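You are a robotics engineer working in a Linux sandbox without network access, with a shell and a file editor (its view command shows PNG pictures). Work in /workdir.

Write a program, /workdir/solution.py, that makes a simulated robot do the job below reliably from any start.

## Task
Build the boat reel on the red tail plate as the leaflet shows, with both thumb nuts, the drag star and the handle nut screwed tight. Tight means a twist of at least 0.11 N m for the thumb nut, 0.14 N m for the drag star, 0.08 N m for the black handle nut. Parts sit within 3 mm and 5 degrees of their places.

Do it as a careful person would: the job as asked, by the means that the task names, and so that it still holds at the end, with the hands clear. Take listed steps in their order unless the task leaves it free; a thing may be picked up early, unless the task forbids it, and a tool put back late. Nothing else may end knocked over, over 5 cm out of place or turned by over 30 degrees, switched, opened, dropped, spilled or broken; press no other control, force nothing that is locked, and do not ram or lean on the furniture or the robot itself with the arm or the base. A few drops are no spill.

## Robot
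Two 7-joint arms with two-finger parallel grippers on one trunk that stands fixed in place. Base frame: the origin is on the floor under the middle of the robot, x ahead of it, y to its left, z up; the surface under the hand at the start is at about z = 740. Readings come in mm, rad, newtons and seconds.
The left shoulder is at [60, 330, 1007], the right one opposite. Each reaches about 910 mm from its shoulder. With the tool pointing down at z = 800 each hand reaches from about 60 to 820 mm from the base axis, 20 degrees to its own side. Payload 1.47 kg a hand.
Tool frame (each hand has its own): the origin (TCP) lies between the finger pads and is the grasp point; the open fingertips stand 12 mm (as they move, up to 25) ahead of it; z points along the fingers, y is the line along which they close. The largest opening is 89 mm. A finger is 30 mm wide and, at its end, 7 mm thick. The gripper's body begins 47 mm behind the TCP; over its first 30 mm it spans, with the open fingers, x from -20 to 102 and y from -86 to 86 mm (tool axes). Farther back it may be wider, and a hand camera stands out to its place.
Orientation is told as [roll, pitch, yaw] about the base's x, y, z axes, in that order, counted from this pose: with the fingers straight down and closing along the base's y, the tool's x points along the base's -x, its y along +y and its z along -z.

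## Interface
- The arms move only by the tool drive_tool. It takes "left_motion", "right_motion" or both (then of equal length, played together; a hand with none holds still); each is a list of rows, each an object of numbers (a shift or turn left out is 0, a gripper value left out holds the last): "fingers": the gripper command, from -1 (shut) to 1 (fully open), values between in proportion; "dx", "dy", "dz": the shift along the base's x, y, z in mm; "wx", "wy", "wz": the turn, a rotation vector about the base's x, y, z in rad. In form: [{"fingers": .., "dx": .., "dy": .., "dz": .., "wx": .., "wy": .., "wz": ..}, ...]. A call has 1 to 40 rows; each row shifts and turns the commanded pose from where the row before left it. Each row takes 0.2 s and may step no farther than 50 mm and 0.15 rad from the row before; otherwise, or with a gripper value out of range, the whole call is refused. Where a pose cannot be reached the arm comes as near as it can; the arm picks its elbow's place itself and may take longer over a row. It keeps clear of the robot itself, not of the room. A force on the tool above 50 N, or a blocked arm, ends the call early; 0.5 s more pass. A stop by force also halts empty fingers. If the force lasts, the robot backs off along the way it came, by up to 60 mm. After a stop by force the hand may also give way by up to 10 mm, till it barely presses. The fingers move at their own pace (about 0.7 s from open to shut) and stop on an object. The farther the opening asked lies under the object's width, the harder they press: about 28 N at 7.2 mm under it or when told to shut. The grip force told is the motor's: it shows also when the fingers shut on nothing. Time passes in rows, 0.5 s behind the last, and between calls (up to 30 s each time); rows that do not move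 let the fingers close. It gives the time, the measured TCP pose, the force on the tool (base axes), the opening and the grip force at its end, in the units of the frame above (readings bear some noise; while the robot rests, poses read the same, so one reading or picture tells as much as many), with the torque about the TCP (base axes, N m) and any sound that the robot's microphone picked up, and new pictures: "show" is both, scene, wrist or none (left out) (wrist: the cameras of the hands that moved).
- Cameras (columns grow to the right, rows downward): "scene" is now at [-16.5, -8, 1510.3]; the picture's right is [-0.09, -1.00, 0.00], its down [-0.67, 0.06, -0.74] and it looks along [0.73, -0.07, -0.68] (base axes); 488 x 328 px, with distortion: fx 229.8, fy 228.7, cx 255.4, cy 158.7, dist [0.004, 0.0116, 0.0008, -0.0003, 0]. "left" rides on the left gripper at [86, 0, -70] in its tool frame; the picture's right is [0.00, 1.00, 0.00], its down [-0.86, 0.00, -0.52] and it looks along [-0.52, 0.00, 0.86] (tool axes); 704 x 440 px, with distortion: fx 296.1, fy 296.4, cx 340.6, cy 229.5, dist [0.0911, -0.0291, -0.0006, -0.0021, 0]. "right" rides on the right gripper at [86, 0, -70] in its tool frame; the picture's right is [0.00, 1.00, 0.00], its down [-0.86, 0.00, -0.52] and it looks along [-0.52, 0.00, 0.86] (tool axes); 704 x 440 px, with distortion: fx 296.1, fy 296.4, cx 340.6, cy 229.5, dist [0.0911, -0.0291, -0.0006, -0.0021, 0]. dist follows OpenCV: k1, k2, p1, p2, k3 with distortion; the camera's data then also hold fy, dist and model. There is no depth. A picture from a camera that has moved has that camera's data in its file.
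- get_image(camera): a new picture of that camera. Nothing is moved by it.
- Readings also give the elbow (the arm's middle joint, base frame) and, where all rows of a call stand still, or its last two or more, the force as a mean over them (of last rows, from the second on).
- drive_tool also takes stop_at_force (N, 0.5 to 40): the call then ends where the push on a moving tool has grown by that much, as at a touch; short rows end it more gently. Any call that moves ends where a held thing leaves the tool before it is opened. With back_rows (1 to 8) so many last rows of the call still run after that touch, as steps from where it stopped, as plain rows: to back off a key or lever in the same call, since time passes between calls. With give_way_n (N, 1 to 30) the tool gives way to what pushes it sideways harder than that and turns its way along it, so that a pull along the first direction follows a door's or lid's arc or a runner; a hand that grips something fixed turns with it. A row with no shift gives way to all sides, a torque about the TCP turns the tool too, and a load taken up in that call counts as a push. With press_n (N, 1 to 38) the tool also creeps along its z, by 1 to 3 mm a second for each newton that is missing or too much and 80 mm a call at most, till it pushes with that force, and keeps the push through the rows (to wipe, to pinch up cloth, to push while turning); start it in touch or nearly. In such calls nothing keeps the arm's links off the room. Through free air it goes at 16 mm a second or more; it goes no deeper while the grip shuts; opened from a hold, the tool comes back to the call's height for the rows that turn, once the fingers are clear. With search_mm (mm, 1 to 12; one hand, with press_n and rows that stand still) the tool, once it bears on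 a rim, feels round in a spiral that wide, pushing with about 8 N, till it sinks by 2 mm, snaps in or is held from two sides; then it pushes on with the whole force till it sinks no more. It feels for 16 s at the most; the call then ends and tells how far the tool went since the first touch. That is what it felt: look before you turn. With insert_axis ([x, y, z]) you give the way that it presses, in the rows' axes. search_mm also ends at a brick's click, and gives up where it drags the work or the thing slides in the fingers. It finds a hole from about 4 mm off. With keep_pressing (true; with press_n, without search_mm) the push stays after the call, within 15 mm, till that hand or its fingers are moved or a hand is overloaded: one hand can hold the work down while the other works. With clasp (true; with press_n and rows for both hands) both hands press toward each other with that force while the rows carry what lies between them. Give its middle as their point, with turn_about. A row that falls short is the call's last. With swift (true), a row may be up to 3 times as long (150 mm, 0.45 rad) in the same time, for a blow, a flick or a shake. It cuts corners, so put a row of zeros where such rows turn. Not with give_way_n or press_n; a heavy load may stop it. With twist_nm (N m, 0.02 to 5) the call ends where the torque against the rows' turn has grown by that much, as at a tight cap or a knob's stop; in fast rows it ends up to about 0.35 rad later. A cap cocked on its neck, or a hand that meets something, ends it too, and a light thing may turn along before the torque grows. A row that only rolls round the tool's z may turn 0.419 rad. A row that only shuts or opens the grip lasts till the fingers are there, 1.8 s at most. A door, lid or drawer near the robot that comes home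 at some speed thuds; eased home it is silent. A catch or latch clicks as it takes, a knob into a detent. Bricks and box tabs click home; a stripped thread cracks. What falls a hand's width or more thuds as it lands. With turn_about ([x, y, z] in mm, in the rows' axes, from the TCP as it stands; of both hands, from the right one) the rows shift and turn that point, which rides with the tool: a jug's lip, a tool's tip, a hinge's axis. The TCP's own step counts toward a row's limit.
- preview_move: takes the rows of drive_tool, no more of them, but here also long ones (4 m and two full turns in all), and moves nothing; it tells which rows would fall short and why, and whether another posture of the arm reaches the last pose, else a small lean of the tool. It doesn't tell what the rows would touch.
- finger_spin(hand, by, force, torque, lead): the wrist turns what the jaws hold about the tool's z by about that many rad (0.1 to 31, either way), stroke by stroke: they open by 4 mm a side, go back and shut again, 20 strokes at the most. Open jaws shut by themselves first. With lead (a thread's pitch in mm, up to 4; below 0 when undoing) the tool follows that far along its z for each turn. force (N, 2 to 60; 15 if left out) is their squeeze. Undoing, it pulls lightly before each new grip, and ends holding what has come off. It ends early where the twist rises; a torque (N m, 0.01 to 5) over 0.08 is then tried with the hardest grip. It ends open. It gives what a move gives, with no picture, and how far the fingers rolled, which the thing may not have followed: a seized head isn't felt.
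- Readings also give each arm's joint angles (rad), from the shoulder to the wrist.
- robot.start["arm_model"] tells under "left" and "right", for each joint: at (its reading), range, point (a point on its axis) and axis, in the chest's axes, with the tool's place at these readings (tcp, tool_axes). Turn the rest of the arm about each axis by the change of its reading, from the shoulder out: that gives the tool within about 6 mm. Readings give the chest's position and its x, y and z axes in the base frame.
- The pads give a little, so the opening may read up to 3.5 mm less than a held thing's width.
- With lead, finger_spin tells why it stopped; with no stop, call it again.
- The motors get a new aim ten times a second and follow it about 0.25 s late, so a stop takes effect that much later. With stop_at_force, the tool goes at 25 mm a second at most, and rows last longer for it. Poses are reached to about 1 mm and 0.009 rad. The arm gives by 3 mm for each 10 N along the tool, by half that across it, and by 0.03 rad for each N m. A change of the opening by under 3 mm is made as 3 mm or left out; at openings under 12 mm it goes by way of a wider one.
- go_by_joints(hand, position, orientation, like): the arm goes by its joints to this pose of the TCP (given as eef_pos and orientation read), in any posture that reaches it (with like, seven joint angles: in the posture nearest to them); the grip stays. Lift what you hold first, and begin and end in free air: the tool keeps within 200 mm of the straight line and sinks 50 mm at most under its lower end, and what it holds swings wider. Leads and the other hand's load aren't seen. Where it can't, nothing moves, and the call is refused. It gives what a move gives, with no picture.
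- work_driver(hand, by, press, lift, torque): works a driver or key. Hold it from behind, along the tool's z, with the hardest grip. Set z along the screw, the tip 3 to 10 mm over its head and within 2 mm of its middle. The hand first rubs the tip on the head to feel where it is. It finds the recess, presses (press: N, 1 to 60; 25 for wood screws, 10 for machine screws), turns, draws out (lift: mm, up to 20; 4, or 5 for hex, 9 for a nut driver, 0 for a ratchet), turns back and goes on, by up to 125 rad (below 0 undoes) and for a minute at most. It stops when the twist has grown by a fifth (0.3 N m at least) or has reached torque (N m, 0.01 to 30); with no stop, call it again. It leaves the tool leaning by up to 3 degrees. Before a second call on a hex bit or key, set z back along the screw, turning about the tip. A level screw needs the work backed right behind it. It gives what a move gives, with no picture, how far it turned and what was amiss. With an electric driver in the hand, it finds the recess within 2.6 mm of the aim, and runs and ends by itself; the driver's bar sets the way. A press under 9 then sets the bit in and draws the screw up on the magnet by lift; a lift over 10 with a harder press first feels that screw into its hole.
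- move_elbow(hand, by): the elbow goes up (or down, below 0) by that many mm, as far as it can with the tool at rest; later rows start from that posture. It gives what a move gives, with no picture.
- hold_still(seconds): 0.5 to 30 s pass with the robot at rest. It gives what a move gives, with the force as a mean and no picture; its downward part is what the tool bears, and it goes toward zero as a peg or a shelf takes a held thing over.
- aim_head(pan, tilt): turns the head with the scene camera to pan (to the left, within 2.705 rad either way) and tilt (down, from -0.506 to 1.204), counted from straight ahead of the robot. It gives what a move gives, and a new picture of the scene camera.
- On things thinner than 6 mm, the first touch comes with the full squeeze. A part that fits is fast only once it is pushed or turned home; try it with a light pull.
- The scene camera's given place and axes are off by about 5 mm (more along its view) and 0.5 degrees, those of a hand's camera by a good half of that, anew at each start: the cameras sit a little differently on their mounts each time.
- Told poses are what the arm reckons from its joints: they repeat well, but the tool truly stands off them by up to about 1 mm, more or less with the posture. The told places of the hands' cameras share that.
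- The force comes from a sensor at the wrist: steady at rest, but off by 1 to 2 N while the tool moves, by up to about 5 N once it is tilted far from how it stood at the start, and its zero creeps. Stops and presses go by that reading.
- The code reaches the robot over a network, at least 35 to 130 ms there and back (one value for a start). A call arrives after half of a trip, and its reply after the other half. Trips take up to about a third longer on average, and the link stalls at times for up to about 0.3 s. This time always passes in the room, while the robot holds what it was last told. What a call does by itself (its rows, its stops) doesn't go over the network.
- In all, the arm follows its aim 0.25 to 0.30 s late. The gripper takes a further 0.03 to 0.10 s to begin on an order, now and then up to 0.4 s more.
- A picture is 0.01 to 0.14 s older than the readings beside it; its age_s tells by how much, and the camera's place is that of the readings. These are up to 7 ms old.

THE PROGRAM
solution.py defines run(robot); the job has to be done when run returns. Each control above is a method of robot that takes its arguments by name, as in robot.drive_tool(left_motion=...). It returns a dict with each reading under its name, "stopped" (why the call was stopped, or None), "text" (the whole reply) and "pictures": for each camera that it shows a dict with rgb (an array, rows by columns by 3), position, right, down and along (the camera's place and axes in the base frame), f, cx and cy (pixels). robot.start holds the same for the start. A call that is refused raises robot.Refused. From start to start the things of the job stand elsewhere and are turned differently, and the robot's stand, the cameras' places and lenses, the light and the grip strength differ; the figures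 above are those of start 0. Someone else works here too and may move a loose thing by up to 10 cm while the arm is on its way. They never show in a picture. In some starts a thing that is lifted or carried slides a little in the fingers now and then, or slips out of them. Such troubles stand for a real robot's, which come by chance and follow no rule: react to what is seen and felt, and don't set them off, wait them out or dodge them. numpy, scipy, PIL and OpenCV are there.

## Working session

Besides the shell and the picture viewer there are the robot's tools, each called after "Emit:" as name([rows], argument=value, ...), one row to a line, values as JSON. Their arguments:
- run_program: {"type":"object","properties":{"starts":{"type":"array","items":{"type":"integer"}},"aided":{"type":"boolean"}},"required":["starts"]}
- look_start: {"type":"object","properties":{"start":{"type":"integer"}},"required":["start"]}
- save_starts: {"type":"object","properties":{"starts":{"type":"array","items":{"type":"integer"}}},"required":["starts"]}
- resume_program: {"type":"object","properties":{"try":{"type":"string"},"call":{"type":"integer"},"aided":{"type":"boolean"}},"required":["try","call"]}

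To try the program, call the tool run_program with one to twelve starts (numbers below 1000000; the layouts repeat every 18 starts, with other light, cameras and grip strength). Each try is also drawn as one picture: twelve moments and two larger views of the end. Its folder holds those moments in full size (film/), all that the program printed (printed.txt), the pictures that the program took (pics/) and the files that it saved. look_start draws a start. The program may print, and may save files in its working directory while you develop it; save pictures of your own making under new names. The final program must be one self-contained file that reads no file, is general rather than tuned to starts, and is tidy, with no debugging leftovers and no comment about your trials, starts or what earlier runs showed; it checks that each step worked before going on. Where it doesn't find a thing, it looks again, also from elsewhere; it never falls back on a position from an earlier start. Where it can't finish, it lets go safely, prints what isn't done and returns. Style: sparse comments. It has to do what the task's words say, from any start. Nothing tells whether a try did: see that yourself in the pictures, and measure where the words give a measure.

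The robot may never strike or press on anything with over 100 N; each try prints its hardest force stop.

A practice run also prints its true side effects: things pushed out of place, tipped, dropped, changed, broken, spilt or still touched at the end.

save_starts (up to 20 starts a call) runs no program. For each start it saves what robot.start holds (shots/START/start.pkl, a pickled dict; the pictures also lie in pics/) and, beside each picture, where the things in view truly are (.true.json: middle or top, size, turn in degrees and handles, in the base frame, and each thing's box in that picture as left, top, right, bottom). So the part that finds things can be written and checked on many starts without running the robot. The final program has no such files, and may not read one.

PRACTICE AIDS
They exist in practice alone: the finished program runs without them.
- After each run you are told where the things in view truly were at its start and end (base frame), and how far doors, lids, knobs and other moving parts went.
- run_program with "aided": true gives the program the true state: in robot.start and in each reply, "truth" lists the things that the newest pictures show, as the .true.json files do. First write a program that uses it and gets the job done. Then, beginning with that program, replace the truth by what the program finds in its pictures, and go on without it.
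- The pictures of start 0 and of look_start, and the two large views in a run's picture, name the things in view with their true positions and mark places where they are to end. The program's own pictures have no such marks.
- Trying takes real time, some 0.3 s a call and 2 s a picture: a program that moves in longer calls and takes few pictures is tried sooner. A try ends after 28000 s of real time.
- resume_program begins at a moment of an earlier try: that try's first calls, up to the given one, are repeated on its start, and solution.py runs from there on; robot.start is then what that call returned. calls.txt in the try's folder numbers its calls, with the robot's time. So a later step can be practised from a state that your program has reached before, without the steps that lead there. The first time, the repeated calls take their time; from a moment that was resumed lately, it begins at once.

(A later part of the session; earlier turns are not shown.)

```bash
cd /workdir && sed -n 420,960p dev/sol.py
```

```text
    def __init__(self, view, shape, T, blockers, reach):
        eye = apply(inv(T), view.eye)
        point, along, n1, n2 = shape.edges.transpose(1, 0, 2)
        sight = unit(eye - point)
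        f1, f2 = (n1 * sight).sum(1), (n2 * sight).sum(1)
        outline = (f1 > 0) != (f2 > 0)
        chosen = np.flatnonzero(outline | (f1 > 0.1) & (f2 > 0.1) & ((n1 * n2).sum(1) < 0.5))
        chosen = chosen[:500]
        points = apply(T, point[chosen])
        pixels = view.project(points)
        step = view.project(points + 0.1 * along[chosen] @ T[:3, :3].T) - pixels
        normals = unit(step[:, ::-1] * [1, -1])
        self.count = len(chosen)
        seen = view.shows(points, [(shape, T), *blockers])
        if seen.any():
            depth = (points[seen] - view.eye) @ view.pose[:3, 2]
            beside = [view.eye + view.rays(pixels[seen] + s * normals[seen]) * depth[:, None] for s in (-3, 3)]
            seen[seen] = view.shows(beside[0], blockers) & view.shows(beside[1], blockers)
        self.view, self.index = view, chosen[seen]
        self.points, self.pixels, self.normals = points[seen], pixels[seen], normals[seen]
        self.span = np.minimum(norm(step[seen], axis=1) * 20 / 3, 1)
        self.offsets = np.arange(-reach, reach + 0.1, 0.5)
        self.contrast = np.zeros((0, len(self.offsets)))
        if seen.any():
            lines = self.pixels[:, None] + np.arange(-reach - 0.5, reach + 0.6, 0.5)[:, None] * self.normals[:, None]
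            side = self.normals[:, None, ::-1] * [1, -1]
            tones = np.log(sum(sample(view.rgb, lines + s * side) / 3 for s in (-1, 0, 1)) + 25)
            change = tones[:, 2:] - tones[:, :-2]
            grey = change.mean(2, keepdims=True)
            self.contrast = np.sqrt(grey[..., 0] ** 2 + 4 * ((change - grey) ** 2).sum(2))

    def slopes(self, frame):
        """How far each edge moves in the picture per twist of the shape in this frame."""
        view = self.view
        c = (self.points - view.eye) @ view.pose[:3, :3]
        g = self.normals * view.focal / c[:, 2:]
        g = np.c_[g, -(g * c[:, :2]).sum(1) / c[:, 2]] @ view.pose[:3, :3].T @ frame[:3, :3]
        return np.c_[g, np.cross(apply(inv(frame), self.points), g)]

    def pull(self, moved, blur):
        """Where the nearby contrast draws each edge, and how much that is to be trusted."""
        power = self.contrast ** 2
        peak = np.zeros_like(power)
        peak[:, 1:-1] = power[:, 1:-1] * (power[:, 1:-1] >= np.maximum(power[:, 2:], power[:, :-2]))
        bend = np.zeros_like(power)
        bend[:, 1:-1] = (power[:, 2:] - power[:, :-2]) / (2 * power[:, 1:-1] - power[:, 2:] - power[:, :-2] + 1e-9) / 4
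        at = self.offsets + np.clip(bend, -0.25, 0.25)
        weight = peak / (peak + 0.012) * np.exp(-0.5 * ((at - moved[:, None]) / blur) ** 2)
        total = weight.sum(1)
        return (weight * at).sum(1) / (total + 1e-9), total / (total + 0.3) * self.span


def refine(shape, T, views, spread, blockers=(), reaches=(6, 3, 3), frame=None, riders=()):
    """Moves a shape and its riders onto their edges; spread is the uncertainty along and about the frame's axes."""
    if frame is None:
        frame = shift(*apply(T, shape.centre))
    local, prior = inv(frame) @ T, np.diag(1 / np.square(spread))
    for reach in reaches:
        group = [(s, frame @ local @ inv(T) @ P) for s, P in [(shape, T), *riders]]
        traces = [Trace(view, *thing, [*blockers, *group[:i], *group[i + 1:]], reach + 2)
                  for view in views for i, thing in enumerate(group)]
        traces = [trace for trace in traces if len(trace.index)]
        if not traces:
            break
        slopes = [t.slopes(frame) for t in traces]
        J = np.concatenate(slopes)
        so_far, step = twist_of(local @ inv(T) @ frame), np.zeros(6)
        for blur in np.linspace(reach / 2, max(reach / 4, 0.9), 5):
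            target, weight = np.concatenate([t.pull(s @ step, blur) for t, s in zip(traces, slopes)], axis=1)
            weight *= 0.5
            step = np.linalg.solve(J.T @ (J * weight[:, None]) + prior, J.T @ (weight * target) - prior @ so_far)
        local = from_twist(step) @ local
    return frame @ local


def calibrate(views, things):
    """Finds each camera's true seat from views of the same things, given as (shape, pose, spread)."""
    cameras = list(dict.fromkeys(v.camera for v in views))
    spread = np.r_[np.tile([3, 3, 3, 0.008, 0.008, 0.008, 0.01], len(cameras)), np.ravel([t[2] for t in things])]
    state = np.r_[np.ravel([c.fix for c in cameras]), np.zeros(6 * len(things))]
    first, prior = 7 * len(cameras), np.diag(spread ** -2.0)
    for reach in (14, 10, 7, 5, 3, 3, 0):
        poses = [T @ from_twist(x) for (_, T, _), x in zip(things, state[first:].reshape(-1, 6))]
        for camera, fix in zip(cameras, state[:first].reshape(-1, 7)):
            camera.fix = fix.copy()
        for view in views:
            view.place()
        if not reach:
            return poses
        placed = [(t[0], T) for t, T in zip(things, poses)]
        traces, slopes = [], []
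        for view, (i, (shape, T)) in itertools.product(views, enumerate(placed)):
            trace = Trace(view, shape, T, placed[:i] + placed[i + 1:], reach + 2)
            J, k = np.zeros((len(trace.index), len(state))), 7 * cameras.index(view.camera)
            J[:, k:k + 6] = -trace.slopes(view.pose)
            J[:, k + 6] = ((trace.pixels - view.camera.middle) * trace.normals).sum(1)
            J[:, first + 6 * i:first + 6 * i + 6] = trace.slopes(T)
            traces.append(trace)
            slopes.append(J)
        J, step = np.concatenate(slopes), np.zeros(len(state))
        for blur in np.linspace(reach / 2, max(reach / 4, 1.2), 6):
            target, weight = np.concatenate([t.pull(s @ step, blur) for t, s in zip(traces, slopes)], axis=1)
            weight *= 0.1
            step = np.linalg.solve(J.T @ (J * weight[:, None]) + prior, J.T @ (weight * target) - prior @ state)
        state += step


# ---------------------------------------------------------------- finding

class Sight:
    """Views of a place, less the pixels that lie off the working area or that known things account for."""

    def __init__(self, views, area, things=()):
        self.views, self.area, self.things, self.free = list(views), area, [], []
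        for view in views:
            rays = view.rays(np.mgrid[:view.camera.size[1]:4, :view.camera.size[0]:4].reshape(2, -1)[::-1].T + 1.5)
            ground = view.eye + rays * ((TABLE - view.eye[2]) / np.minimum(rays[:, 2:], -1e-3))
            inside = ((ground[:, :2] > area[0]) & (ground[:, :2] < area[1])).all(1)
            inside = cv2.resize(inside.reshape(-1, view.camera.size[0] // 4).astype(np.uint8), view.camera.size) > 0
            self.free.append(view.camera.valid & inside & ~view.cover(view.fingers, 4))
        self.explain(*things)

    def explain(self, *things):
        self.things += things
        self.free = [free & ~view.cover(things) for view, free in zip(self.views, self.free)]

    def of(self, point, radius, count=4):
        """The few views that show this place best, as (view, free pixels)."""
        ring = point + radius * DIRECTIONS
        ranked = []
        for view, free in zip(self.views, self.free):
            u, v = np.clip(view.project(ring), 0, np.array(view.camera.size) - 1).astype(int).T
            if free[v, u].mean() > 0.25:
                ranked.append((free[v, u].mean() / norm(view.eye - point), view, free))
        return [r[1:] for r in sorted(ranked, key=lambda r: -r[0])[:count]]

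    def blobs(self, colour):
        """Unexplained patches of a colour, as (area in mm2, view, pixels), the largest first."""
        found = []
        for view, free in zip(self.views, self.free):
            mask = ((view.colours[..., colour] > 40) & free).astype(np.uint8)
            mask = cv2.morphologyEx(mask, cv2.MORPH_OPEN, np.ones((2, 2)))
            _, labels, stats, middles = cv2.connectedComponentsWithStats(mask)
            for k in np.flatnonzero(stats[1:, 4] > 30) + 1:
                depth = (TABLE + 20 - view.eye[2]) / view.rays(middles[k:k + 1])[0, 2]
                pixels = np.argwhere(labels == k)[::1 + stats[k, 4] // 400, ::-1]
                found.append((stats[k, 4] * (depth / view.focal[0]) ** 2, view, pixels))
        return sorted(found, key=lambda blob: -blob[0])


def guesses(view, pixels, count, rng):
    """Places in space behind some of these pixels."""
    middle = pixels.mean(0)
    picked = middle + (pixels[rng.integers(len(pixels), size=count)] - middle) * rng.uniform(0, 1, (count, 1))
    rays = view.rays(picked + rng.normal(size=(count, 2)) * 2)
    return view.eye + rays * ((TABLE + rng.uniform(4, 45, (count, 1)) - view.eye[2]) / rays[:, 2:])


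def attitudes(count, lean, rng):
    """Random attitudes that lean by no more than this angle."""
    angles = rng.uniform(-pi, pi, (count, 3))
    angles[:, 1] = np.arccos(rng.uniform(np.cos(lean), 1, count))
    return Rotation.from_euler("zyz", angles).as_matrix()


def colour_fit(shape, axes, places, shown):
    """For many poses: the area whose colour fits less that which doesn't, and the whole area that is judged."""
    patches, areas = shape.patches
    points = np.c_[patches[:, :3] - shape.centre, np.ones(len(patches))].astype(np.float32).T
    normals, colour = patches[:, 3:6].T, patches[:, 7].astype(np.int32)
    rising = axes[:, 2].astype(np.float32) @ normals
    score, whole = np.zeros(len(axes)), np.zeros(len(axes))
    for view, free in shown:
        width, height = view.camera.size
        lens = np.array([[view.focal[0], 0, view.camera.middle[0] + 0.5],
                         [0, view.focal[1], view.camera.middle[1] + 0.5], [0, 0, 1]]) @ view.pose[:3, :3].T
        offsets = places - view.eye
        matrices = (lens @ np.concatenate([axes, offsets[..., None]], axis=2)).astype(np.float32)
        u, v, w = matrices.transpose(1, 0, 2) @ points
        w = np.maximum(w, 1)
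        pixel = np.clip(v / w, 0, height - 1).astype(np.int32) * width + np.clip(u / w, 0, width - 1).astype(np.int32)
        toward = -unit(offsets).astype(np.float32)
        local = np.einsum("nij,ni->nj", axes, toward).astype(np.float32)
        facing = local @ normals
        weight = np.maximum(facing, 0) * areas[(local @ DIRECTIONS.T).argmax(1)] * free.take(pixel)
        # Steel shows its own colour only where it mirrors the room rather than the table.
        weight *= np.where(colour == STEEL, ramp(2 * facing * rising - toward[:, 2:], -0.2, 0.2), np.float32(1))
        score += (weight * view.colours.take(pixel * len(COLOURS) + colour)).sum(1) / 100
        whole += weight @ (colour != HOLE)
    return score, whole


def hole_fit(shape, axes, places, views):
    """For many poses: how much darker than their rims those holes look that face a camera."""
    ring = np.array([[np.cos(a), np.sin(a), 0] for a in np.arange(8) * pi / 4])
    score = np.zeros(len(axes))
    for (middle, radius, side), view in itertools.product(shape.mouths, views):
        spots = np.r_[0.4 * radius * ring, (radius + 2) * ring] + middle - shape.centre
        spots = spots @ axes.transpose(0, 2, 1) + places[:, None]
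        light = np.log(sample(view.rgb, view.project(spots)).mean(2) + 6)
        depth = np.sort(light[:, 8:], axis=1)[:, 1] - light[:, :8].mean(1)
        facing = side * (axes[:, :, 2] * unit(view.eye - places)).sum(1)
        score += ramp(facing, 0.15, 0.4) * (np.clip(depth, 0, 0.8) - 0.2) * view.shows(spots[:, 0])
    return score


def edge_fit(shape, T, views, blockers=()):
    """The share of a shape's visible edges that the pictures bear out, and how many were looked at."""
    hits, count = 0.0, 0.0
    for view in views:
        trace = Trace(view, shape, T, blockers, 3)
        hits += trace.pull(np.zeros(len(trace.index)), 0.9)[1].sum()
        count += 0.77 * trace.span.sum()
    return hits / (count + 3), count


def search(shape, shown, places, lean, rng, chains=14):
    """The poses that fit the colours best, grown from guesses at the shape's middle; the best first."""
    corners = (shape.corners - shape.centre)[::1 + len(shape.corners) // 100]
    freedom, brood = (np.ones(3), 40) if lean else (UP, 24)

    def judge(axes, places):
        lowest = (axes[:, 2] @ corners.T).min(1)
        places[:, 2] = np.clip(places[:, 2], TABLE - 1 - lowest, TABLE + 21 - lowest)
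        return colour_fit(shape, axes, places, shown)[0]

    axes, places = attitudes(len(places), lean, rng), places.copy()
    scores = judge(axes, places)
    best = np.argsort(-scores)[:chains]
    for stride in (0.3, 0.25, 0.2, 0.15, 0.11, 0.08, 0.06, 0.04, 0.03):
        jolt = rng.normal(size=(2, brood * len(best), 3)) * rng.uniform(0, stride, (2, brood * len(best), 1))
        jolt[:, ::brood] = 0
        axes = Rotation.from_rotvec(1.5 * jolt[0] * freedom).as_matrix() @ np.repeat(axes[best], brood, 0)
        places = np.repeat(places[best], brood, 0) + jolt[1] * (shape.radius + 10)
        scores = judge(axes, places)
        best = scores.reshape(-1, brood).argmax(1) + brood * np.arange(len(best))
        best = best[np.argsort(-scores[best])[:max(chains // 2, len(best) - 1)]]
    return [pose(places[i], axes[i]) @ shift(*-shape.centre) for i in best if scores[i] > 0]


def level(shape, T, height=None):
    """The same pose stood upright, with its foot at this height."""
    T = about(apply(T, shape.centre), turn(*unit(np.cross(T[:3, 2], UP)) * tilt_of(T))) @ T
    return T if height is None else shift(z=height - T[2, 3]) @ T


def find_fixture(shape, colour, sight, rng, side=0):
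    """The pose of a large thing that stands on the table, from the largest patches of its colour."""
    places = [guesses(view, pixels, 500, rng) for area, view, pixels in sight.blobs(colour) if area > 1500]
    places = [p for p in places if side * (p[:, 1].mean() - np.mean(sight.area, 0)[1]) >= 0][:3]
    if not places:
        return None
    places = np.concatenate(places) + rng.normal(size=(500 * len(places), 3)) * shape.radius / 5
    shown = sight.of(np.median(places, 0), shape.radius / 2, 8)
    for T in search(shape, shown, places, 0, rng)[:1]:
        T = refine(shape, level(shape, T, TABLE), [view for view, _ in shown], [20, 20, 0.1, 1e-4, 1e-4, 0.2],
                   sight.things, (14, 8, 4, 3))
        return T if abs(yaw_of(T)) < pi / 2 else T @ turn(z=pi)


class Match:
    """A pose of a part, drawn onto the edges in the views, with how well it accounts for them."""

    def __init__(self, part, T, shown, blockers, reaches=(5, 3)):
        shape, views = part.shape, [view for view, _ in shown]
        lean, spin = 1e-4 if tilt_of(T) < 0.01 else 0.1, 0.1 if part.spins else 1e-4
        T = refine(shape, T, views, [2, 2, 2, lean, lean, max(lean, spin)], blockers, reaches)
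        if part.flips and T[2, 2] < 0:
            T = T @ part.flip
        self.upright = tilt_of(T) < 0.095
        for height in (TABLE, TABLE + BOARD):
            if self.upright and abs(level(shape, T)[2, 3] - height) < 4:
                T = refine(shape, level(shape, T, height), views, [2, 2, 0.01, 1e-4, 1e-4, spin], blockers, (3, 3))
        self.part, self.pose, self.middle = part, T, apply(T, shape.centre)
        score, whole = colour_fit(shape, T[None, :3, :3], self.middle[None], shown)
        self.score, self.fill = score[0] / len(views), score[0] / (whole[0] + 5)
        self.holes = hole_fit(shape, T[None, :3, :3], self.middle[None], views)[0]
        self.edges, self.seen = edge_fit(shape, T, views, blockers)
        self.merit = max(self.score, 1) ** 0.5 * self.edges * (1.2 if self.upright else 1)
        if part.blind:
            self.merit *= np.exp(np.clip(self.holes, -1, 1) / 2)
        self.sound = self.fill > 0.3 and self.edges > 0.45


def matches(part, shown, places, blockers, rng, each=1):
    """The best few upright, leaning and other poses of a part at these places."""
    found, shape, views = [], part.shape, [view for view, _ in shown]
    for lean, share in ((0, 0.3), (0.8, 0.4), (pi, 1)):
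        kept = []
        for T in search(shape, shown, places[:int(share * len(places))], lean, rng):
            if len(kept) < each and not any(part.alike(T, other) for other in kept):
                kept.append(T)
        for T in kept:
            match = Match(part, T, shown, blockers)
            if part.spins == 1 and norm(shape.centre[:2]) < 1:
                turns = Rotation.from_rotvec(np.arange(0, 2 * pi, 0.025)[:, None] * UP).as_matrix()
                match = Match(part, by_holes(shape, match.pose[:3, :3] @ turns, match.middle, views, rng), shown, blockers)
            found.append(match)
    if part.blind and found:
        middle = max(found, key=lambda m: m.merit).middle
        found.append(Match(part, by_holes(shape, attitudes(4000, pi, rng), middle, views, rng), shown, blockers, (2,)))
    return sorted(found, key=lambda m: -m.merit)


def by_holes(shape, axes, middle, views, rng):
    """Of these attitudes about a known middle, the one that puts the holes on dark spots."""
    places = middle + rng.normal(size=(len(axes), 3)) * 0.3
    best = hole_fit(shape, axes, places, views).argmax()
    return pose(places[best], axes[best]) @ shift(*-shape.centre)


def identify(parts, sight, rng):
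    """Gives these parts their poses, accounting for the largest patches of colour first."""
    blobs = [(*blob, colour) for colour in (RED, BRASS, STEEL, BLACK) for blob in sight.blobs(colour)]
    tried = []
    for _, view, pixels, colour in sorted(blobs, key=lambda blob: -blob[0]):
        free = sight.free[sight.views.index(view)][pixels[:, 1], pixels[:, 0]]
        kinds = {p.name: p for p in parts if p.pose is None and colour in p.shape.colours}
        if free.mean() < 0.4 or free.sum() < 30 or not kinds:
            continue
        places = guesses(view, pixels[free], 2000, rng)
        middle = np.median(places, 0)
        shown = sight.of(middle, 20)
        if sum(norm(middle - other) < 20 for other in tried) >= 3 or len(shown) < 2:
            continue
        tried.append(middle)
        found = [m for part in kinds.values() for m in matches(part, shown, places, sight.things, rng)]
        best = max((m for m in found if m.sound), key=lambda m: m.merit, default=None)
        if best:
            best.part.pose = best.pose
            sight.explain((best.part.shape, best.pose))


# ---------------------------------------------------------------- the arms

DOWN = turn(y=pi)
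EYE = np.array([86.0, 0.0, -70.0])


def tool_pose(place, lean, yaw):
    return shift(*place) @ turn(*lean) @ turn(z=yaw) @ DOWN


def lean_and_yaw(T):
    axis = np.cross(-UP, T[:3, 2])
    lean = unit(axis) * np.arctan2(norm(axis), -T[2, 2])
    return lean, yaw_of(turn(*-lean) @ T @ DOWN)


def line(A, B, step, swing=0.1, winding=None):
    """Poses from just after A to B."""
    (lean_a, yaw_a), (lean_b, yaw_b) = lean_and_yaw(A), lean_and_yaw(B)
    yaw = wrap(yaw_b - yaw_a) if winding is None else winding
    count = int(max(norm(B[:3, 3] - A[:3, 3]) / step, (norm(lean_b - lean_a) + abs(yaw)) / swing)) + 1
    return [tool_pose(A[:3, 3] + u * (B - A)[:3, 3], lean_a + u * (lean_b - lean_a), yaw_a + u * yaw)
            for u in np.arange(1, count + 1) / count]


class Hand:
    """The room that a hand takes up between two openings, as boxes in its frame, mirrored in y."""

    def __init__(self, narrow, wide):
        a, b, tip = narrow / 2, wide / 2, tip_of(narrow)
        boxes = np.array([(-15, 15, a, b + 7, tip - 40, tip),
                          (-11, 11, a + 7, b + 13.5, tip - 42, tip - 6),
                          (-19, 19, a + 2, b + 26, tip - 58, tip - 39),
                          (-19, 19, min(a + 2, 10), min(b + 45, 86), -80, tip - 53),
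                          (-21, 21, 0, 45, -77, -47),
                          (-35, 35, 0, 52, -150, -77),
                          (-58, 0, 0, 19, -150, -76),
                          (0, 112, 0, 22, -130, -50),
                          (-55, 55, 0, 55, -300, -150)])
        spans = boxes.reshape(-1, 3, 2).transpose(1, 0, 2).astype(np.float32)
        self.middles, self.halves = spans.mean(2, keepdims=True), np.diff(spans) / 2
        self.corners = np.array([(x, s * y, z) for box in boxes for s in (-1, 1)
                                 for x, y, z in itertools.product(*box.reshape(3, 2))])

    def gap(self, points):
        """The least gap, up to 15 mm, to points given as rows of x, y and z."""
        x, y, z = points.astype(np.float32)
        y = abs(y)
        near = (y < 100) & (z < 40) & (abs(x - 27) < 100)
        outside = np.maximum(abs(np.array([x[near], y[near], z[near]])[:, None] - self.middles) - self.halves, 0)
        return np.sqrt(np.square(outside).sum(0).min(initial=225))


class Arm:
    def __init__(self, name, reply):
        self.name, self.side = name, 1 if name == "left" else -1
        self.shoulder = np.array([60, 330 * self.side, 1007])
        self.home = tool_pose((540, 460 * self.side, 980), np.zeros(3), pi)
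        self.camera = Camera(reply["pictures"][name])
        self.read(reply)
        self.aim, self.held, self.grip = self.tool, None, None

    def read(self, reply):
        axes = Rotation.from_euler("xyz", reply[self.name + "_orientation"]).as_matrix()
        self.tool = pose(reply[self.name + "_eef_pos"], axes) @ DOWN
        self.opening = reply[self.name + "_gripper_width"]
        self.force = np.array(reply[self.name + "_wrist_force"])
        self.torque = np.array(reply[self.name + "_wrist_torque"])
        self.joints = np.array(reply[self.name + "_joint angles"])

    def twist(self, axis):
        """The torque on the tool about the upright line through this point."""
        return self.torque[2] + np.cross(self.tool[:3, 3] - axis, self.force)[2] / 1000

    def trim(self):
        """Corrects the aim by where the free hand stands."""
        error = twist_of(inv(self.aim) @ self.tool)
        self.aim = self.aim @ from_twist(error * (1 if norm(error[:3]) > 2 or norm(error[3:]) > 0.015 else 0.35))

    def wrist(self, T):
        """For poses of the tool: the wrist's middle, the forearm's direction and that from the wrist to the tool."""
        along = T[..., :3, 2]
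        flange = T[..., :3, 3] - 247 * along
        forearm = unit(flange - self.shoulder)
        for _ in range(2):
            offset = unit(forearm - along * (forearm * along).sum(-1, keepdims=True))
            middle = flange - 76 * offset
            span = norm(middle - self.shoulder, axis=-1, keepdims=True)
            straight = (middle - self.shoulder) / span
            cosine = np.clip((span ** 2 + 352 ** 2 - 297 ** 2) / (2 * 352 * span), -1, 1)
            forearm = straight * cosine - unit(UP - straight * straight[..., 2:]) * np.sqrt(1 - cosine ** 2)
        return middle, forearm, offset

    def posture(self, T):
        """For poses of the tool: how far the wrist is from the shoulder, its roll and its bend."""
        middle, forearm, offset = self.wrist(T)
        roll = np.arctan2((forearm * T[..., :3, 1]).sum(-1), (forearm * T[..., :3, 0]).sum(-1))
        outward = (offset * unit((middle - self.shoulder) * [1, 1, 0])).sum(-1)
        bend = np.arccos(np.clip((forearm * T[..., :3, 2]).sum(-1), -1, 1)) * (outward > 0.2)
        return norm(middle - self.shoulder, axis=-1), roll, bend

    def strain(self, T):
        """A cost for poses of the tool, endless where they are out of reach."""
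        span, roll, bend = self.posture(T)
        cost = ramp(span, 590, 640) ** 2 + ramp(span, 330, 220) + (roll / 2.2) ** 4 + 2 * ramp(bend, 0.8, 0.45)
        return np.where((span < 641) & (span > 220) & (abs(roll) < 2.3) & (bend > 0.45), cost, np.inf)

    def winding(self, goal):
        """The turn about the vertical that leads to the goal without passing the wrist's stop."""
        yaw = lean_and_yaw(goal)[1] - lean_and_yaw(self.aim)[1]
        roll = self.posture(goal)[1] - self.side * self.joints[6]
        return roll + wrap(yaw - roll)


class Rig:
    """The robot, with both arms' readings and aims kept up to date."""

    def __init__(self, robot):
        self.robot = robot
        self.arms = [Arm(name, robot.start) for name in ("left", "right")]
        self.stopped, self.views = None, []

    def take(self, reply):
        self.stopped = reply["stopped"]
        for arm in self.arms:
            arm.read(reply)
        self.views = [View(arm.camera, reply["pictures"][arm.name], arm.tool, arm.opening)
                      for arm in self.arms if arm.name in reply["pictures"]]

    def drive(self, paths, opening=None, look=False, **options):
        """Plays the arms' paths together. Returns whether they ran to their end."""
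        length = max(map(len, paths.values()))
        for first in range(0, length, 40):
            last = min(first + 40, length)
            for arm, path in paths.items():
                rows = []
                for i in range(first, last):
                    T = path[min(i, len(path) - 1)]
                    step = np.r_[T[:3, 3] - arm.aim[:3, 3], turn_of(T @ inv(arm.aim))]
                    rows.append(dict(zip(("dx", "dy", "dz", "wx", "wy", "wz"), step.round(6).tolist())))
                    arm.aim = T
                if opening is not None:
                    rows[0]["fingers"] = float(np.clip(opening / 44.4 - 1, -1, 1))
                options[arm.name + "_motion"] = rows
            self.take(self.robot.drive_tool(show="wrist" if look and last == length else "none", **options))
            if self.stopped:
                for arm in paths:
                    arm.aim = arm.tool
                return False
        return True

    def fly(self, paths, opening=None, look=False):
        """Plays paths through free air."""
        if not self.drive({arm: path + path[-1:] for arm, path in paths.items()}, opening, look, swift=True):
            return False
        for arm in paths:
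            arm.trim()
        return True

    def slide(self, arm, goal, step, force=None, **options):
        """Goes straight to the goal, or till the tool meets this force."""
        if force:
            options["stop_at_force"] = force
        return self.drive({arm: line(arm.aim, goal, step)}, **options)

    def fingers(self, arm, opening):
        self.drive({arm: [arm.aim]}, opening)

    def unwind(self, arm):
        """Brings an arm home in its usual posture."""
        try:
            self.take(self.robot.go_by_joints(hand=arm.name, position=arm.home[:3, 3].tolist(), orientation=[0, 0, pi],
                                              like=[-0.23, 0.2, 0, 1.8, 0, 1.2, -0.2]))
            arm.aim = arm.tool
        except self.robot.Refused:
            self.fly({arm: line(arm.aim, arm.home, 50, 0.3, arm.winding(arm.home))})


# ---------------------------------------------------------------- planning

BACK = 55.0     # how far a hand stands back along its fingers before a grasp and after a release
SPARE = 9.0     # how much wider than a part the fingers open


class Room:
    """What a hand must keep clear of: the table, the slabs on it and the points of all other things."""

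    def __init__(self, slabs, things):
        self.heights = np.zeros((1600, 1300), np.uint8)
        for shape, T in slabs:
            outline = apply(T, shape.prisms[0].corners)[:, :2] + [0, 800]
            cv2.fillConvexPoly(self.heights, cv2.convexHull(np.rint(outline).astype(np.int32)), int(BOARD))
        cloud = np.concatenate([apply(T, shape.edges[:, 0]) for shape, T in slabs]
                               + [apply(T, shape.cloud) for shape, T in things])
        self.cloud = cloud[np.argsort(cloud[:, 2])]

    def near(self, point, radius):
        room = copy.copy(self)
        room.cloud = self.cloud[norm(self.cloud[:, :2] - point[:2], axis=1) < radius]
        return room

    def above_ground(self, points):
        u, v = np.clip(points[..., 0], 0, 1299).astype(int), np.clip(points[..., 1] + 800, 0, 1599).astype(int)
        return (points[..., 2] - TABLE - self.heights[v, u]).min(-1)

    def gap(self, arm, T, hand):
        corners = apply(T, hand.corners)
```

```bash
cd /workdir && sed -n 960,1395p dev/sol.py
```

```text
        corners = apply(T, hand.corners)
        gap = self.above_ground(corners)
        points = self.cloud[np.searchsorted(self.cloud[:, 2], corners[:, 2].min() - 15):]
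        if T[2, 2] > -0.9:
            wrist = arm.wrist(T)[0]
            gap = min(gap, wrist[2] - TABLE - 85, norm(points - wrist, axis=1).min(initial=99) - 70)
        return min(gap, hand.gap(T[:3, :3].T @ (points - T[:3, 3]).T)) if gap > 0 else gap

    def gap_to(self, shape, T):
        """The gap to the box round a carried shape."""
        corners = apply(T, shape.corners)
        points = apply(inv(T), self.cloud[np.searchsorted(self.cloud[:, 2], corners[:, 2].min() - 15):])
        outside = np.maximum(abs(points - shape.centre) - np.ptp(shape.corners, axis=0) / 2, 0)
        return min(self.above_ground(corners), norm(outside, axis=1).min(initial=99))


def route(arm, goal, room, opening):
    """A clear path that rises, crosses and sinks to the goal; None if there is none."""
    hand, yaw = Hand(min(opening, arm.opening), max(opening, arm.opening)), arm.winding(goal)
    step, swing = (40, 0.2) if arm.held else (55, 0.3)

    def clear(poses, margin, load):
        span, _, bend = arm.posture(np.array(poses))
        return (span < 646).all() and (bend > 0.25).all() and all(
            room.gap(arm, T, hand) > margin and (not load or room.gap_to(load.shape, T @ arm.grip) > margin)
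            for T in poses[::-1])

    def lowest(T):
        load = [apply(T @ arm.grip, arm.held.shape.corners)] if arm.held else []
        return np.concatenate([apply(T, hand.corners), *load])[:, 2].min()

    rises = (0, 15, 35, 60, 100, 150)
    for margin, low in ((12, norm((goal - arm.aim)[:2, 3]) > 20), (5, False)):
        for first, last, detour in sorted(itertools.product(rises, rises, (0, 70, 150)), key=sum):
            A, B = shift(z=first) @ arm.aim, shift(z=last) @ goal
            middle = shift(x=-detour) @ line(A, B, 2, 0.02, yaw)[len(line(A, B, 2, 0.02, yaw)) // 2]
            half = yaw / 2 + wrap(lean_and_yaw(middle)[1] - lean_and_yaw(A)[1] - yaw / 2)
            legs = [(A, middle, half), (middle, B, yaw - half)] if detour else [(A, B, yaw)]
            if low and min(lowest(A), lowest(B)) < TABLE + 62:
                continue
            if (clear([A, B], margin, arm.held) and clear(line(B, goal, 15), 0.3, None)
                    and clear([T for P, Q, a in legs for T in line(P, Q, 15, 0.1, a)], margin, arm.held)):
                path = [T for P, Q, a in legs for T in line(P, Q, step, swing, a)]
                return ((line(arm.aim, A, step) + [A] if first else []) + path
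                        + ([B] + line(B, goal, step) if last else []))
    return None


def viewpoint(arms, point, distance, room, things, eyes, rng):
    """An arm and a pose from which its camera sees the point well, and not from where these eyes did."""
    count = 3000
    axes = attitudes(count, 0.75, rng) @ DOWN[:3, :3]
    pitch, aside = rng.uniform(0.1, 0.7, count), rng.normal(size=count) * 0.2
    sight = unit(np.c_[-np.sin(pitch), aside, np.cos(pitch)])
    away = rng.uniform(distance, distance + 110, count)
    tools = np.tile(np.eye(4), (count, 1, 1))
    tools[:, :3, :3] = axes
    tools[:, :3, 3] = point - np.einsum("nij,nj->ni", axes, EYE + sight * away[:, None])
    sight = np.einsum("nij,nj->ni", axes, sight)
    cost = (away - distance) / 50 + 2 * abs(aside) + 2 * abs(np.arccos(-sight[:, 2]) - 0.6) + 3 * (1 + axes[:, 2, 2])
    cost += sum(4 * ramp(norm(sight - unit(point - eye), axis=1), 0.9, 0) for eye in eyes)
    options = [(c, arm, i) for arm, extra in arms for i, c in enumerate(
        cost + extra + arm.strain(tools) + 0.15 * abs(arm.posture(tools)[1] - arm.side * arm.joints[6])) if c < np.inf]
    best, hand = (np.inf, None, None), Hand(89, 89)
    for cost, arm, i in sorted(options, key=lambda option: option[0])[:600]:
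        if cost < best[0] and room.gap(arm, tools[i], hand) > 14:
            eye = apply(tools[i], EYE)
            rays = point + 8 * DIRECTIONS[::12] - eye
            for shape, T in things:
                cost += 4 * (shape.cast(T, eye, rays)[0] < (0.95 if PINE in shape.colours else 9)).mean()
            best = min(best, (cost, arm, tools[i]), key=lambda option: option[0])
    return best[1:]


def holds(part, pitches, slack=12):
    """The tool's poses about a part's grip line, with that line within slack of the pads' middle, and their costs."""
    low, high = part.grip[2:]
    heights = np.arange(low - 12, high + 12, 1 if high - low < 15 else 2.5)
    pitch, aside, height = (a.ravel() for a in np.meshgrid(pitches, np.arange(-21, 22, 3), heights))
    z = np.linspace(low, high, 30) - height[:, None]
    sine, cosine = np.sin(pitch)[:, None], np.cos(pitch)[:, None]
    across, deep = -aside[:, None] * cosine - z * sine, -aside[:, None] * sine + z * cosine
    covered = (abs(across) <= slack) & (deep > 0.3) & (deep < 36)
    length, wanted = covered.mean(1) * (high - low), min(high - low, 14)
    middle = (across * covered).sum(1) / np.maximum(covered.sum(1), 1)
    shallow = ramp((deep * covered).max(1), 5, 1)
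    cost = 5 * ramp(length, wanted, 0) ** 2 - 0.02 * length + (middle / 10) ** 2 + shallow
    good = length > 0.38 * wanted
    tools = np.tile(np.eye(4), (good.sum(), 1, 1))
    tools[:, :3, :3] = Rotation.from_rotvec(pitch[good, None] * [0, 1, 0]).as_matrix()
    tools[:, 0, 3], tools[:, 2, 3] = aside[good], height[good]
    return tools @ DOWN @ shift(z=-tip_of(part.width)), cost[good], pitch[good]


def tightness(gap):
    return 3 * ramp(gap, 3.5, 0) ** 2 if gap > 0.6 else np.inf


def way_cost(arm, T, room, hand, back=True):
    """The cost of the hand's gaps in this pose and on the way back along its fingers."""
    cost = tightness(room.gap(arm, T, hand))
    for distance in (BACK / 2, BACK) * back:
        if cost < np.inf:
            cost = max(cost, tightness(room.gap(arm, T @ shift(z=-distance), hand)))
    return cost


class Plan:
    """The grasp is the tool's pose in the part's frame; the goal is the part's pose at its release."""

    def __init__(self, cost, arm, start, grasp, goal, parks):
        self.cost, self.arm, self.start, self.grasp, self.goal, self.parks = cost, arm, start, grasp, goal, parks


def yaws(count):
    return np.array([turn(z=2 * pi * k / count) for k in range(count)])


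def to_seat(part, seat, room, arm, start, grasp, limit):
    """The cheapest way to seat a part that is held so: cost and goal."""
    hand, rise = Hand(part.width, part.width + SPARE), shift(z=part.rise)
    goals = seat[None] if part.spins == 1 else seat @ yaws(24)
    strokes = [turn(z=-a) for a in ((0, 0.8, 1.6) if part.thread else (0,))]
    tools = goals @ grasp
    strain = np.max([arm.strain(P) for P in (rise @ tools, tools @ shift(z=-BACK * (not part.thread)),
                                             *[goals @ S @ grasp for S in strokes])], axis=0)
    drops = [d for d in (0, 3, 7, 12, 20, 28, 35) if d == 0 or not part.thread and d < rise[2, 3] - 20]
    best = limit, None
    for i, drop in sorted(itertools.product(range(len(goals)), drops), key=lambda o: strain[o[0]] + o[1] / 4):
        cost, goal = strain[i] + drop / 4, shift(z=drop) @ goals[i]
        if cost >= best[0] - 0.1:
            break
        for S in strokes:
            if cost < best[0]:
                cost += way_cost(arm, goal @ S @ grasp, room, hand, not part.thread) / len(strokes)
        if cost < best[0]:
            best = cost, goal
    return best


def to_table(part, spot, room, arm, start, grasp, limit=np.inf):
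    """The cheapest way to set a part down that is held so, upright if it can be: cost and goal."""
    hand, shape = Hand(part.width, part.width + SPARE), part.shape
    pivot = apply(grasp, (0, 1, 0)) - grasp[:3, 3]
    rests = [(a / 20, a) for a in (0, 10, 20, 30) if a <= part.settles]
    if tilt_of(start) > 2.2:
        rests += [(5, 90), (6, 102), (7.5, 112)]
    elif tilt_of(start) > 1:
        rests += [(12, 90), (14, 78)]
    best = limit, None
    for (extra, angle), sign in itertools.product(rests, (1, -1)):
        T = turn(*sign * np.radians(angle) * pivot)
        if (T @ grasp)[2, 2] > -0.45 or angle == 0 and sign < 0:
            continue
        T = shift(*-apply(T, shape.centre)[:2], -apply(T, shape.corners)[:, 2].min()) @ T
        drop = max(0, 1.5 - apply(T @ grasp, hand.corners)[:, 2].min())
        goals = shift(*spot[:2], TABLE + drop) @ yaws(16) @ T
        costs = extra + (drop / 3) ** 2 + arm.strain(goals @ grasp) + arm.strain(shift(z=60) @ goals @ grasp)
        for i in np.argsort(costs)[:5] if drop < 7 else ():
            if costs[i] < best[0] and way_cost(arm, goals[i] @ grasp, room, hand) < np.inf:
                best = costs[i], goals[i]
    return best


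def plan_move(part, arms, room, destination, pitches, shunned, limit):
    """The cheapest grasp that suits both where the part lies and one of the destination's goals."""
    hand, options, known = Hand(part.width, part.width + SPARE + 3), [], {}
    local, hold_costs, pitch = holds(part, pitches)
    starts = [part.pose, part.pose @ part.flip] if part.flips and tilt_of(part.pose) > 1 else [part.pose]
    closings = np.arange(24) * pi / 12 if part.closing is None else part.closing
    if not part.spins:
        starts = [T @ turn(z=np.arctan2(T[2, 1], T[2, 0])) for T in starts]
    for (arm, extra), start, closing in itertools.product(arms, starts, closings):
        frame = part.grip_frame(closing)
        chosen = np.flatnonzero((start @ frame)[2, :3] @ local[:, :3, 2].T < -0.45)
        tools = start @ frame @ local[chosen]
        lean = np.arccos(-tools[:, 2, 2].clip(-1, 1))
        ground = room.above_ground(hand.corners[::2] @ tools[:, :3, :3].transpose(0, 2, 1) + tools[:, None, :3, 3])
        cost = hold_costs[chosen] + extra + 1.5 * lean + np.maximum(arm.strain(tools), arm.strain(tools @ shift(z=-BACK)))
        cost += np.where(np.isfinite(arm.strain(shift(z=35) @ tools)) & (ground > 0.6), 0, np.inf)
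        cost += sum(2 * ramp(norm(tools[:, :3, 1] - T[:3, 1], axis=1), 0.6, 0) for T in shunned)
        options += [(c + 0.5 * min(abs(pitch[i]), 1), arm, start, frame, i, closing)
                    for c, i in zip(cost, chosen) if c < limit]
    around, best = room.near(part.pose[:3, 3], 300), None
    options.sort(key=lambda option: option[0])
    for cost, arm, start, frame, i, closing in options[:1500] + options[1500::1 + len(options) // 5000]:
        key = arm, i, id(start), closing * bool(part.spins)
        if cost >= limit:
            break
        if cost + known.get(key, (0,))[0] >= limit:
            continue
        grasp, left = frame @ local[i], limit - cost
        own = apply(inv(grasp), part.shape.cloud)
        cost += tightness(hand.gap(own[(abs(own[:, 1]) > part.width / 2 + 1.2) | (own[:, 2] < -30)].T))
        if cost < limit:
            cost += way_cost(arm, start @ grasp, around, hand)
        if cost < limit:
            if key not in known:
                more, goal = destination(arm, start, grasp, left)
                known[key] = (np.inf, None) if goal is None else (more, goal @ grasp)
            if cost + known[key][0] < limit:
                limit = cost + known[key][0] - 0.15
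                best = Plan(limit, arm, start, grasp, known[key][1] @ inv(grasp), False)
    return best


def plan_strokes(part, seat, arms, room):
    """How to turn a nut on its rod: the arm, the grasp, and the nut's yaws that a stroke runs from and to."""
    hand, turns = Hand(part.width, part.width + SPARE), yaws(48)
    local, costs, pitch = holds(part, np.radians(np.arange(-24, 25, 4)), 4)
    lowest = (hand.corners @ local[:, 2, :3].T + local[:, 2, 3]).min(0)
    costs, best = costs + 4 * abs(pitch) + np.where(lowest > part.thread.clear - 0.1, 0, np.inf), (np.inf,)
    for i, (arm, extra) in itertools.product(np.argsort(costs), arms):
        if costs[i] + extra + 2.2 >= best[0]:
            continue
        tools = seat @ turns @ local[i]
        fine = np.isfinite(arm.strain(tools) + arm.strain(shift(z=9) @ tools))
        gaps = np.zeros(48)
        for k in np.flatnonzero(fine) if fine.sum() > 7 else ():
            gaps[k] = room.gap(arm, tools[k], hand)
        for first in np.flatnonzero((gaps > 1.8) & (np.roll(gaps, 1) <= 1.8)):
            run = np.roll(gaps, -first)
            count = min(np.argmin(run > 1.8), 31)
            cost = costs[i] + extra + 45 / count + tightness(np.median(run[:count]))
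            if count > 7 and cost < best[0]:
                best = cost, arm, local[i], (first + count - 1) * pi / 24, first * pi / 24
    return best[1:]


# ---------------------------------------------------------------- the bench

NEAR_ROWS = [(540, 0), (600, 0.35), (660, 0.5)]


class Stuck(Exception):
    """A step can't be done."""


class Bench(Rig):
    """The robot with what it knows of the table: it finds the things and moves its hands among them."""

    def __init__(self, robot):
        super().__init__(robot)
        self.rng = np.random.default_rng(0)
        self.parts, self.built, self.loose = kit(), [], set()
        self.jig = self.tail = self.leaflet = self.busy = None
        self.planks, self.area = [], ([330, -540], [900, 540])

    def things(self, but=None):
        return [(JIG, self.jig), (TAIL, self.tail), (LEAFLET_ROOM, self.leaflet),
                *[(p.shape, p.pose) for p in self.parts if p is not but and p.pose is not None]]

    def blockers(self, but=None):
        return self.things(but) + self.planks

    def room(self, but=None):
        jig, *things = self.things(but)
        room = Room([jig, *self.planks], things)
        if not self.planks:
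            room.heights[:] = 95
        return room

    def choice(self):
        """The arms, each with the cost of bringing it in."""
        return [(arm, 0.7 * (arm is not self.busy)) for arm in self.arms]

    # ------------------------------------------------------------ moving

    def go(self, arm, goal, opening=None, look=False):
        """Takes a hand to the goal through free air, with the other out of the way. Returns whether it got there."""
        if self.busy is not arm:
            self.retire()
        self.busy = arm
        for attempt in range(3):
            path = route(arm, goal, self.room(), opening or arm.opening)
            if path and self.fly({arm: path}, opening, look):
                error = twist_of(inv(goal) @ arm.tool)
                if norm(error[:3]) < 3 and norm(error[3:]) < 0.03:
                    return True
            if arm.held and not arm.held.fills(arm.opening):
                break
            if attempt == 1 or not path:
                self.retire()
                self.busy = arm
        return False

    def retire(self):
        """Sends the working arm home."""
        arm, self.busy = self.busy, None
        if arm:
            path = route(arm, arm.home, self.room(), arm.opening)
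            self.fly({arm: path or line(arm.aim, shift(-30, 0, 100) @ arm.aim, 30)})
            if not path or abs(arm.joints[2]) > 0.9 or norm((arm.tool - arm.home)[:3, 3]) > 5:
                self.unwind(arm)

    def view(self, point, distance, views, arms=None, but=None):
        """Adds a view of this point from a new side."""
        eyes = [view.eye for view in views]
        for _ in range(3):
            arm, T = viewpoint(arms or self.choice(), point, distance, self.room(), self.blockers(but), eyes, self.rng)
            if arm and self.go(arm, T, 89, look=True):
                return views.extend(self.views)
            eyes += [apply(T, EYE)] if arm else []
            distance += 30

    # ------------------------------------------------------------ finding

    def sweep(self, rows, aside=0):
        """Views of the table from above, by both hands, from rows given as the cameras' x and lean."""
        self.retire()
        views, height = [], max([1000] + [apply(p.pose, p.shape.corners)[:, 2].max() + 165 for p in self.built])
        for i, (x, lean) in enumerate(rows):
            for ys in [(420, 80), (250, 250), (80, 420)][::1 if i % 2 == 0 else -1]:
                paths = {}
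                for arm, y in zip(self.arms, ys):
                    T = tool_pose((0, 0, 0), (0, -lean, 0), pi)
                    T = shift(*[x, arm.side * y + aside, height] - apply(T, EYE)) @ T
                    paths[arm] = line(arm.aim, T, 55, 0.3, arm.winding(T))
                self.fly(paths, 13, look=True)
                views += self.views
        return views

    def clear_hands(self):
        self.fly({arm: line(arm.aim, shift(-60, 0, 40) @ arm.aim, 55) for arm in self.arms})
        self.fly({arm: line(arm.aim, arm.home, 55, 0.3, arm.winding(arm.home)) for arm in self.arms}, 89)
        for arm in self.arms:
            if abs(arm.joints[2]) > 0.9:
                self.unwind(arm)

    def survey(self):
        """Finds the jig, the leaflet, the boards and the parts, and sets the cameras right on the way."""
        for arm in self.arms:
            self.unwind(arm)
        for aside in (0, 45, -45):
            views = self.sweep(NEAR_ROWS, aside)
            for arm in self.arms:
                arm.camera.balance([view for view in views[:6] if view.camera is arm.camera])
            stand = find_fixture(STAND, SLATE, Sight(views, self.area), self.rng)
            if stand is not None:
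                views += self.sweep([(stand[0, 3] + 115, 0.5)], aside)
            self.clear_hands()
            if stand is not None and self.find_fixtures(stand, views):
                return identify(self.parts, Sight(views, self.area, self.things()), self.rng)
        raise Stuck("the jig with the tail plate, its boards and the leaflet can't be found")

    def find_fixtures(self, stand, views):
        place = stand[:3, 3]
        self.area, self.planks = (place[:2] - [345, 620], place[:2] + [330, 620]), []
        near = [view for view, _ in Sight(views, self.area).of(place, 70, 6)]
        self.jig = max((stand @ T for T in yaws(4)), key=lambda T: edge_fit(JIG, T, near)[0])
        self.tail = self.jig @ shift(z=BOARD)
        self.leaflet = find_fixture(LEAFLET, CREAM, Sight(views, self.area, self.things()[:2]), self.rng)
        if self.leaflet is None:
            return False
        close = []
        for arm in self.arms:
            own = []
            for _ in range(4):
                self.view(place + 40 * UP, 180, own, [(arm, 0)], TAIL)
            close += own
        self.jig, self.tail = calibrate(close, [(JIG, self.jig, [3, 3, 0.3, 0.003, 0.003, 0.02]),
                                                (TAIL, self.tail, [3, 3, 0.3, 0.003, 0.003, 0.03])])
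        for view in views:
            view.place()
        if edge_fit(TAIL, self.tail, close, [(JIG, self.jig)])[0] < 0.4:
            return False
        spread = [5, 5, 0.1, 1e-4, 1e-4, 0.05]
        self.leaflet = max((refine(LEAFLET, self.leaflet @ shift(y=y), views, spread, self.things()[:2], (6, 3))
                            for y in (-10, 0, 10)), key=lambda T: edge_fit(LEAFLET, T, views, self.things()[:2])[0])
        sight = Sight(views, self.area, self.things())
        planks = [(shape, find_fixture(shape, PINE, sight, self.rng, side)) for side, shape in PLANKS.items()]
        if all(T is not None for _, T in planks):
            self.planks = planks
        return bool(self.planks)

    def find(self, part):
        """Makes sure of a loose part's pose, searching the whole table again where it has to."""
        for aside in (45, -45, 20, -20, 0):
            if part.pose is None:
                views = self.sweep([*NEAR_ROWS, (self.jig[0, 3] + 115, 0.5)], aside)
                self.clear_hands()
                loose = [p for p in self.parts if p not in self.built]
                for p in loose:
                    p.pose = None
                identify(loose, Sight(views, self.area, self.things()), self.rng)
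            if part.pose is not None and self.inspect(part):
                return
        raise Stuck(f"the {part.name} can't be found")

    def inspect(self, part):
        """Looks closely at where a part should lie. Where it isn't there, looks for it in the same pictures."""
        middle, views = apply(part.pose, part.shape.centre), []
        for count in range(1, 5):
            self.view(middle, 130 + part.shape.radius, views, but=part)
            if count < 2:
                continue
            shown = Sight(views, self.area, self.things(part)).of(middle, part.shape.radius)
            places = middle + self.rng.normal(size=(2400, 3)) * 4
            found = matches(part, shown, places, self.blockers(part), self.rng, 2) if len(shown) > 1 else []
            best = next((match for match in found if match.sound), None)
            if best and (count > 2 or best.upright and not part.blind):
                part.pose = best.pose
                return True
            if not best and len(shown) > 2:
                break
        part.pose = None
        self.update(views)
        return False

    def update(self, views):
        """Forgets the loose parts that these views speak against, and looks in them for all that are missing."""
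        loose = [p for p in self.parts if p not in self.built]
        for part in loose:
            if part.pose is not None and self.absent(part, views):
                part.pose = None
        identify(loose, Sight(views, self.area, self.things()), self.rng)

    def absent(self, part, views):
        T = refine(part.shape, part.pose, views, [2, 2, 0.5, 0.01, 0.01, 0.03], self.blockers(part), (4,))
        share, count = edge_fit(part.shape, T, views, self.blockers(part))
        return share < 0.3 and count > 15

    def refit_reel(self, views, load=()):
        """Follows the tail plate, which has some play in the jig."""
        riders = [(p.shape, p.pose) for p in self.built if p.shape in (SPOOL, BRIDGE, COVER)]
        others = [(p.shape, p.pose) for p in self.built if p.shape not in (SPOOL, BRIDGE, COVER)]
        back = level(TAIL, self.tail, self.jig[2, 3] + BOARD) @ inv(self.tail)
        T = refine(TAIL, back @ self.tail, views, [0.6, 0.6, 0.05, 1e-4, 1e-4, 0.004], [(JIG, self.jig), *others, *load],
                   (5, 3), riders=[(shape, back @ P) for shape, P in riders])
        for part in self.built:
            part.pose = T @ inv(self.tail) @ part.pose
        self.tail = T

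    def free_spot(self, part, aside=0):
        """A place on the table near the robot, about this far to its left, with room round it."""
        spots = np.mgrid[390:500:15, aside - 200:aside + 201:20, TABLE:TABLE + 1].reshape(3, -1).T
```

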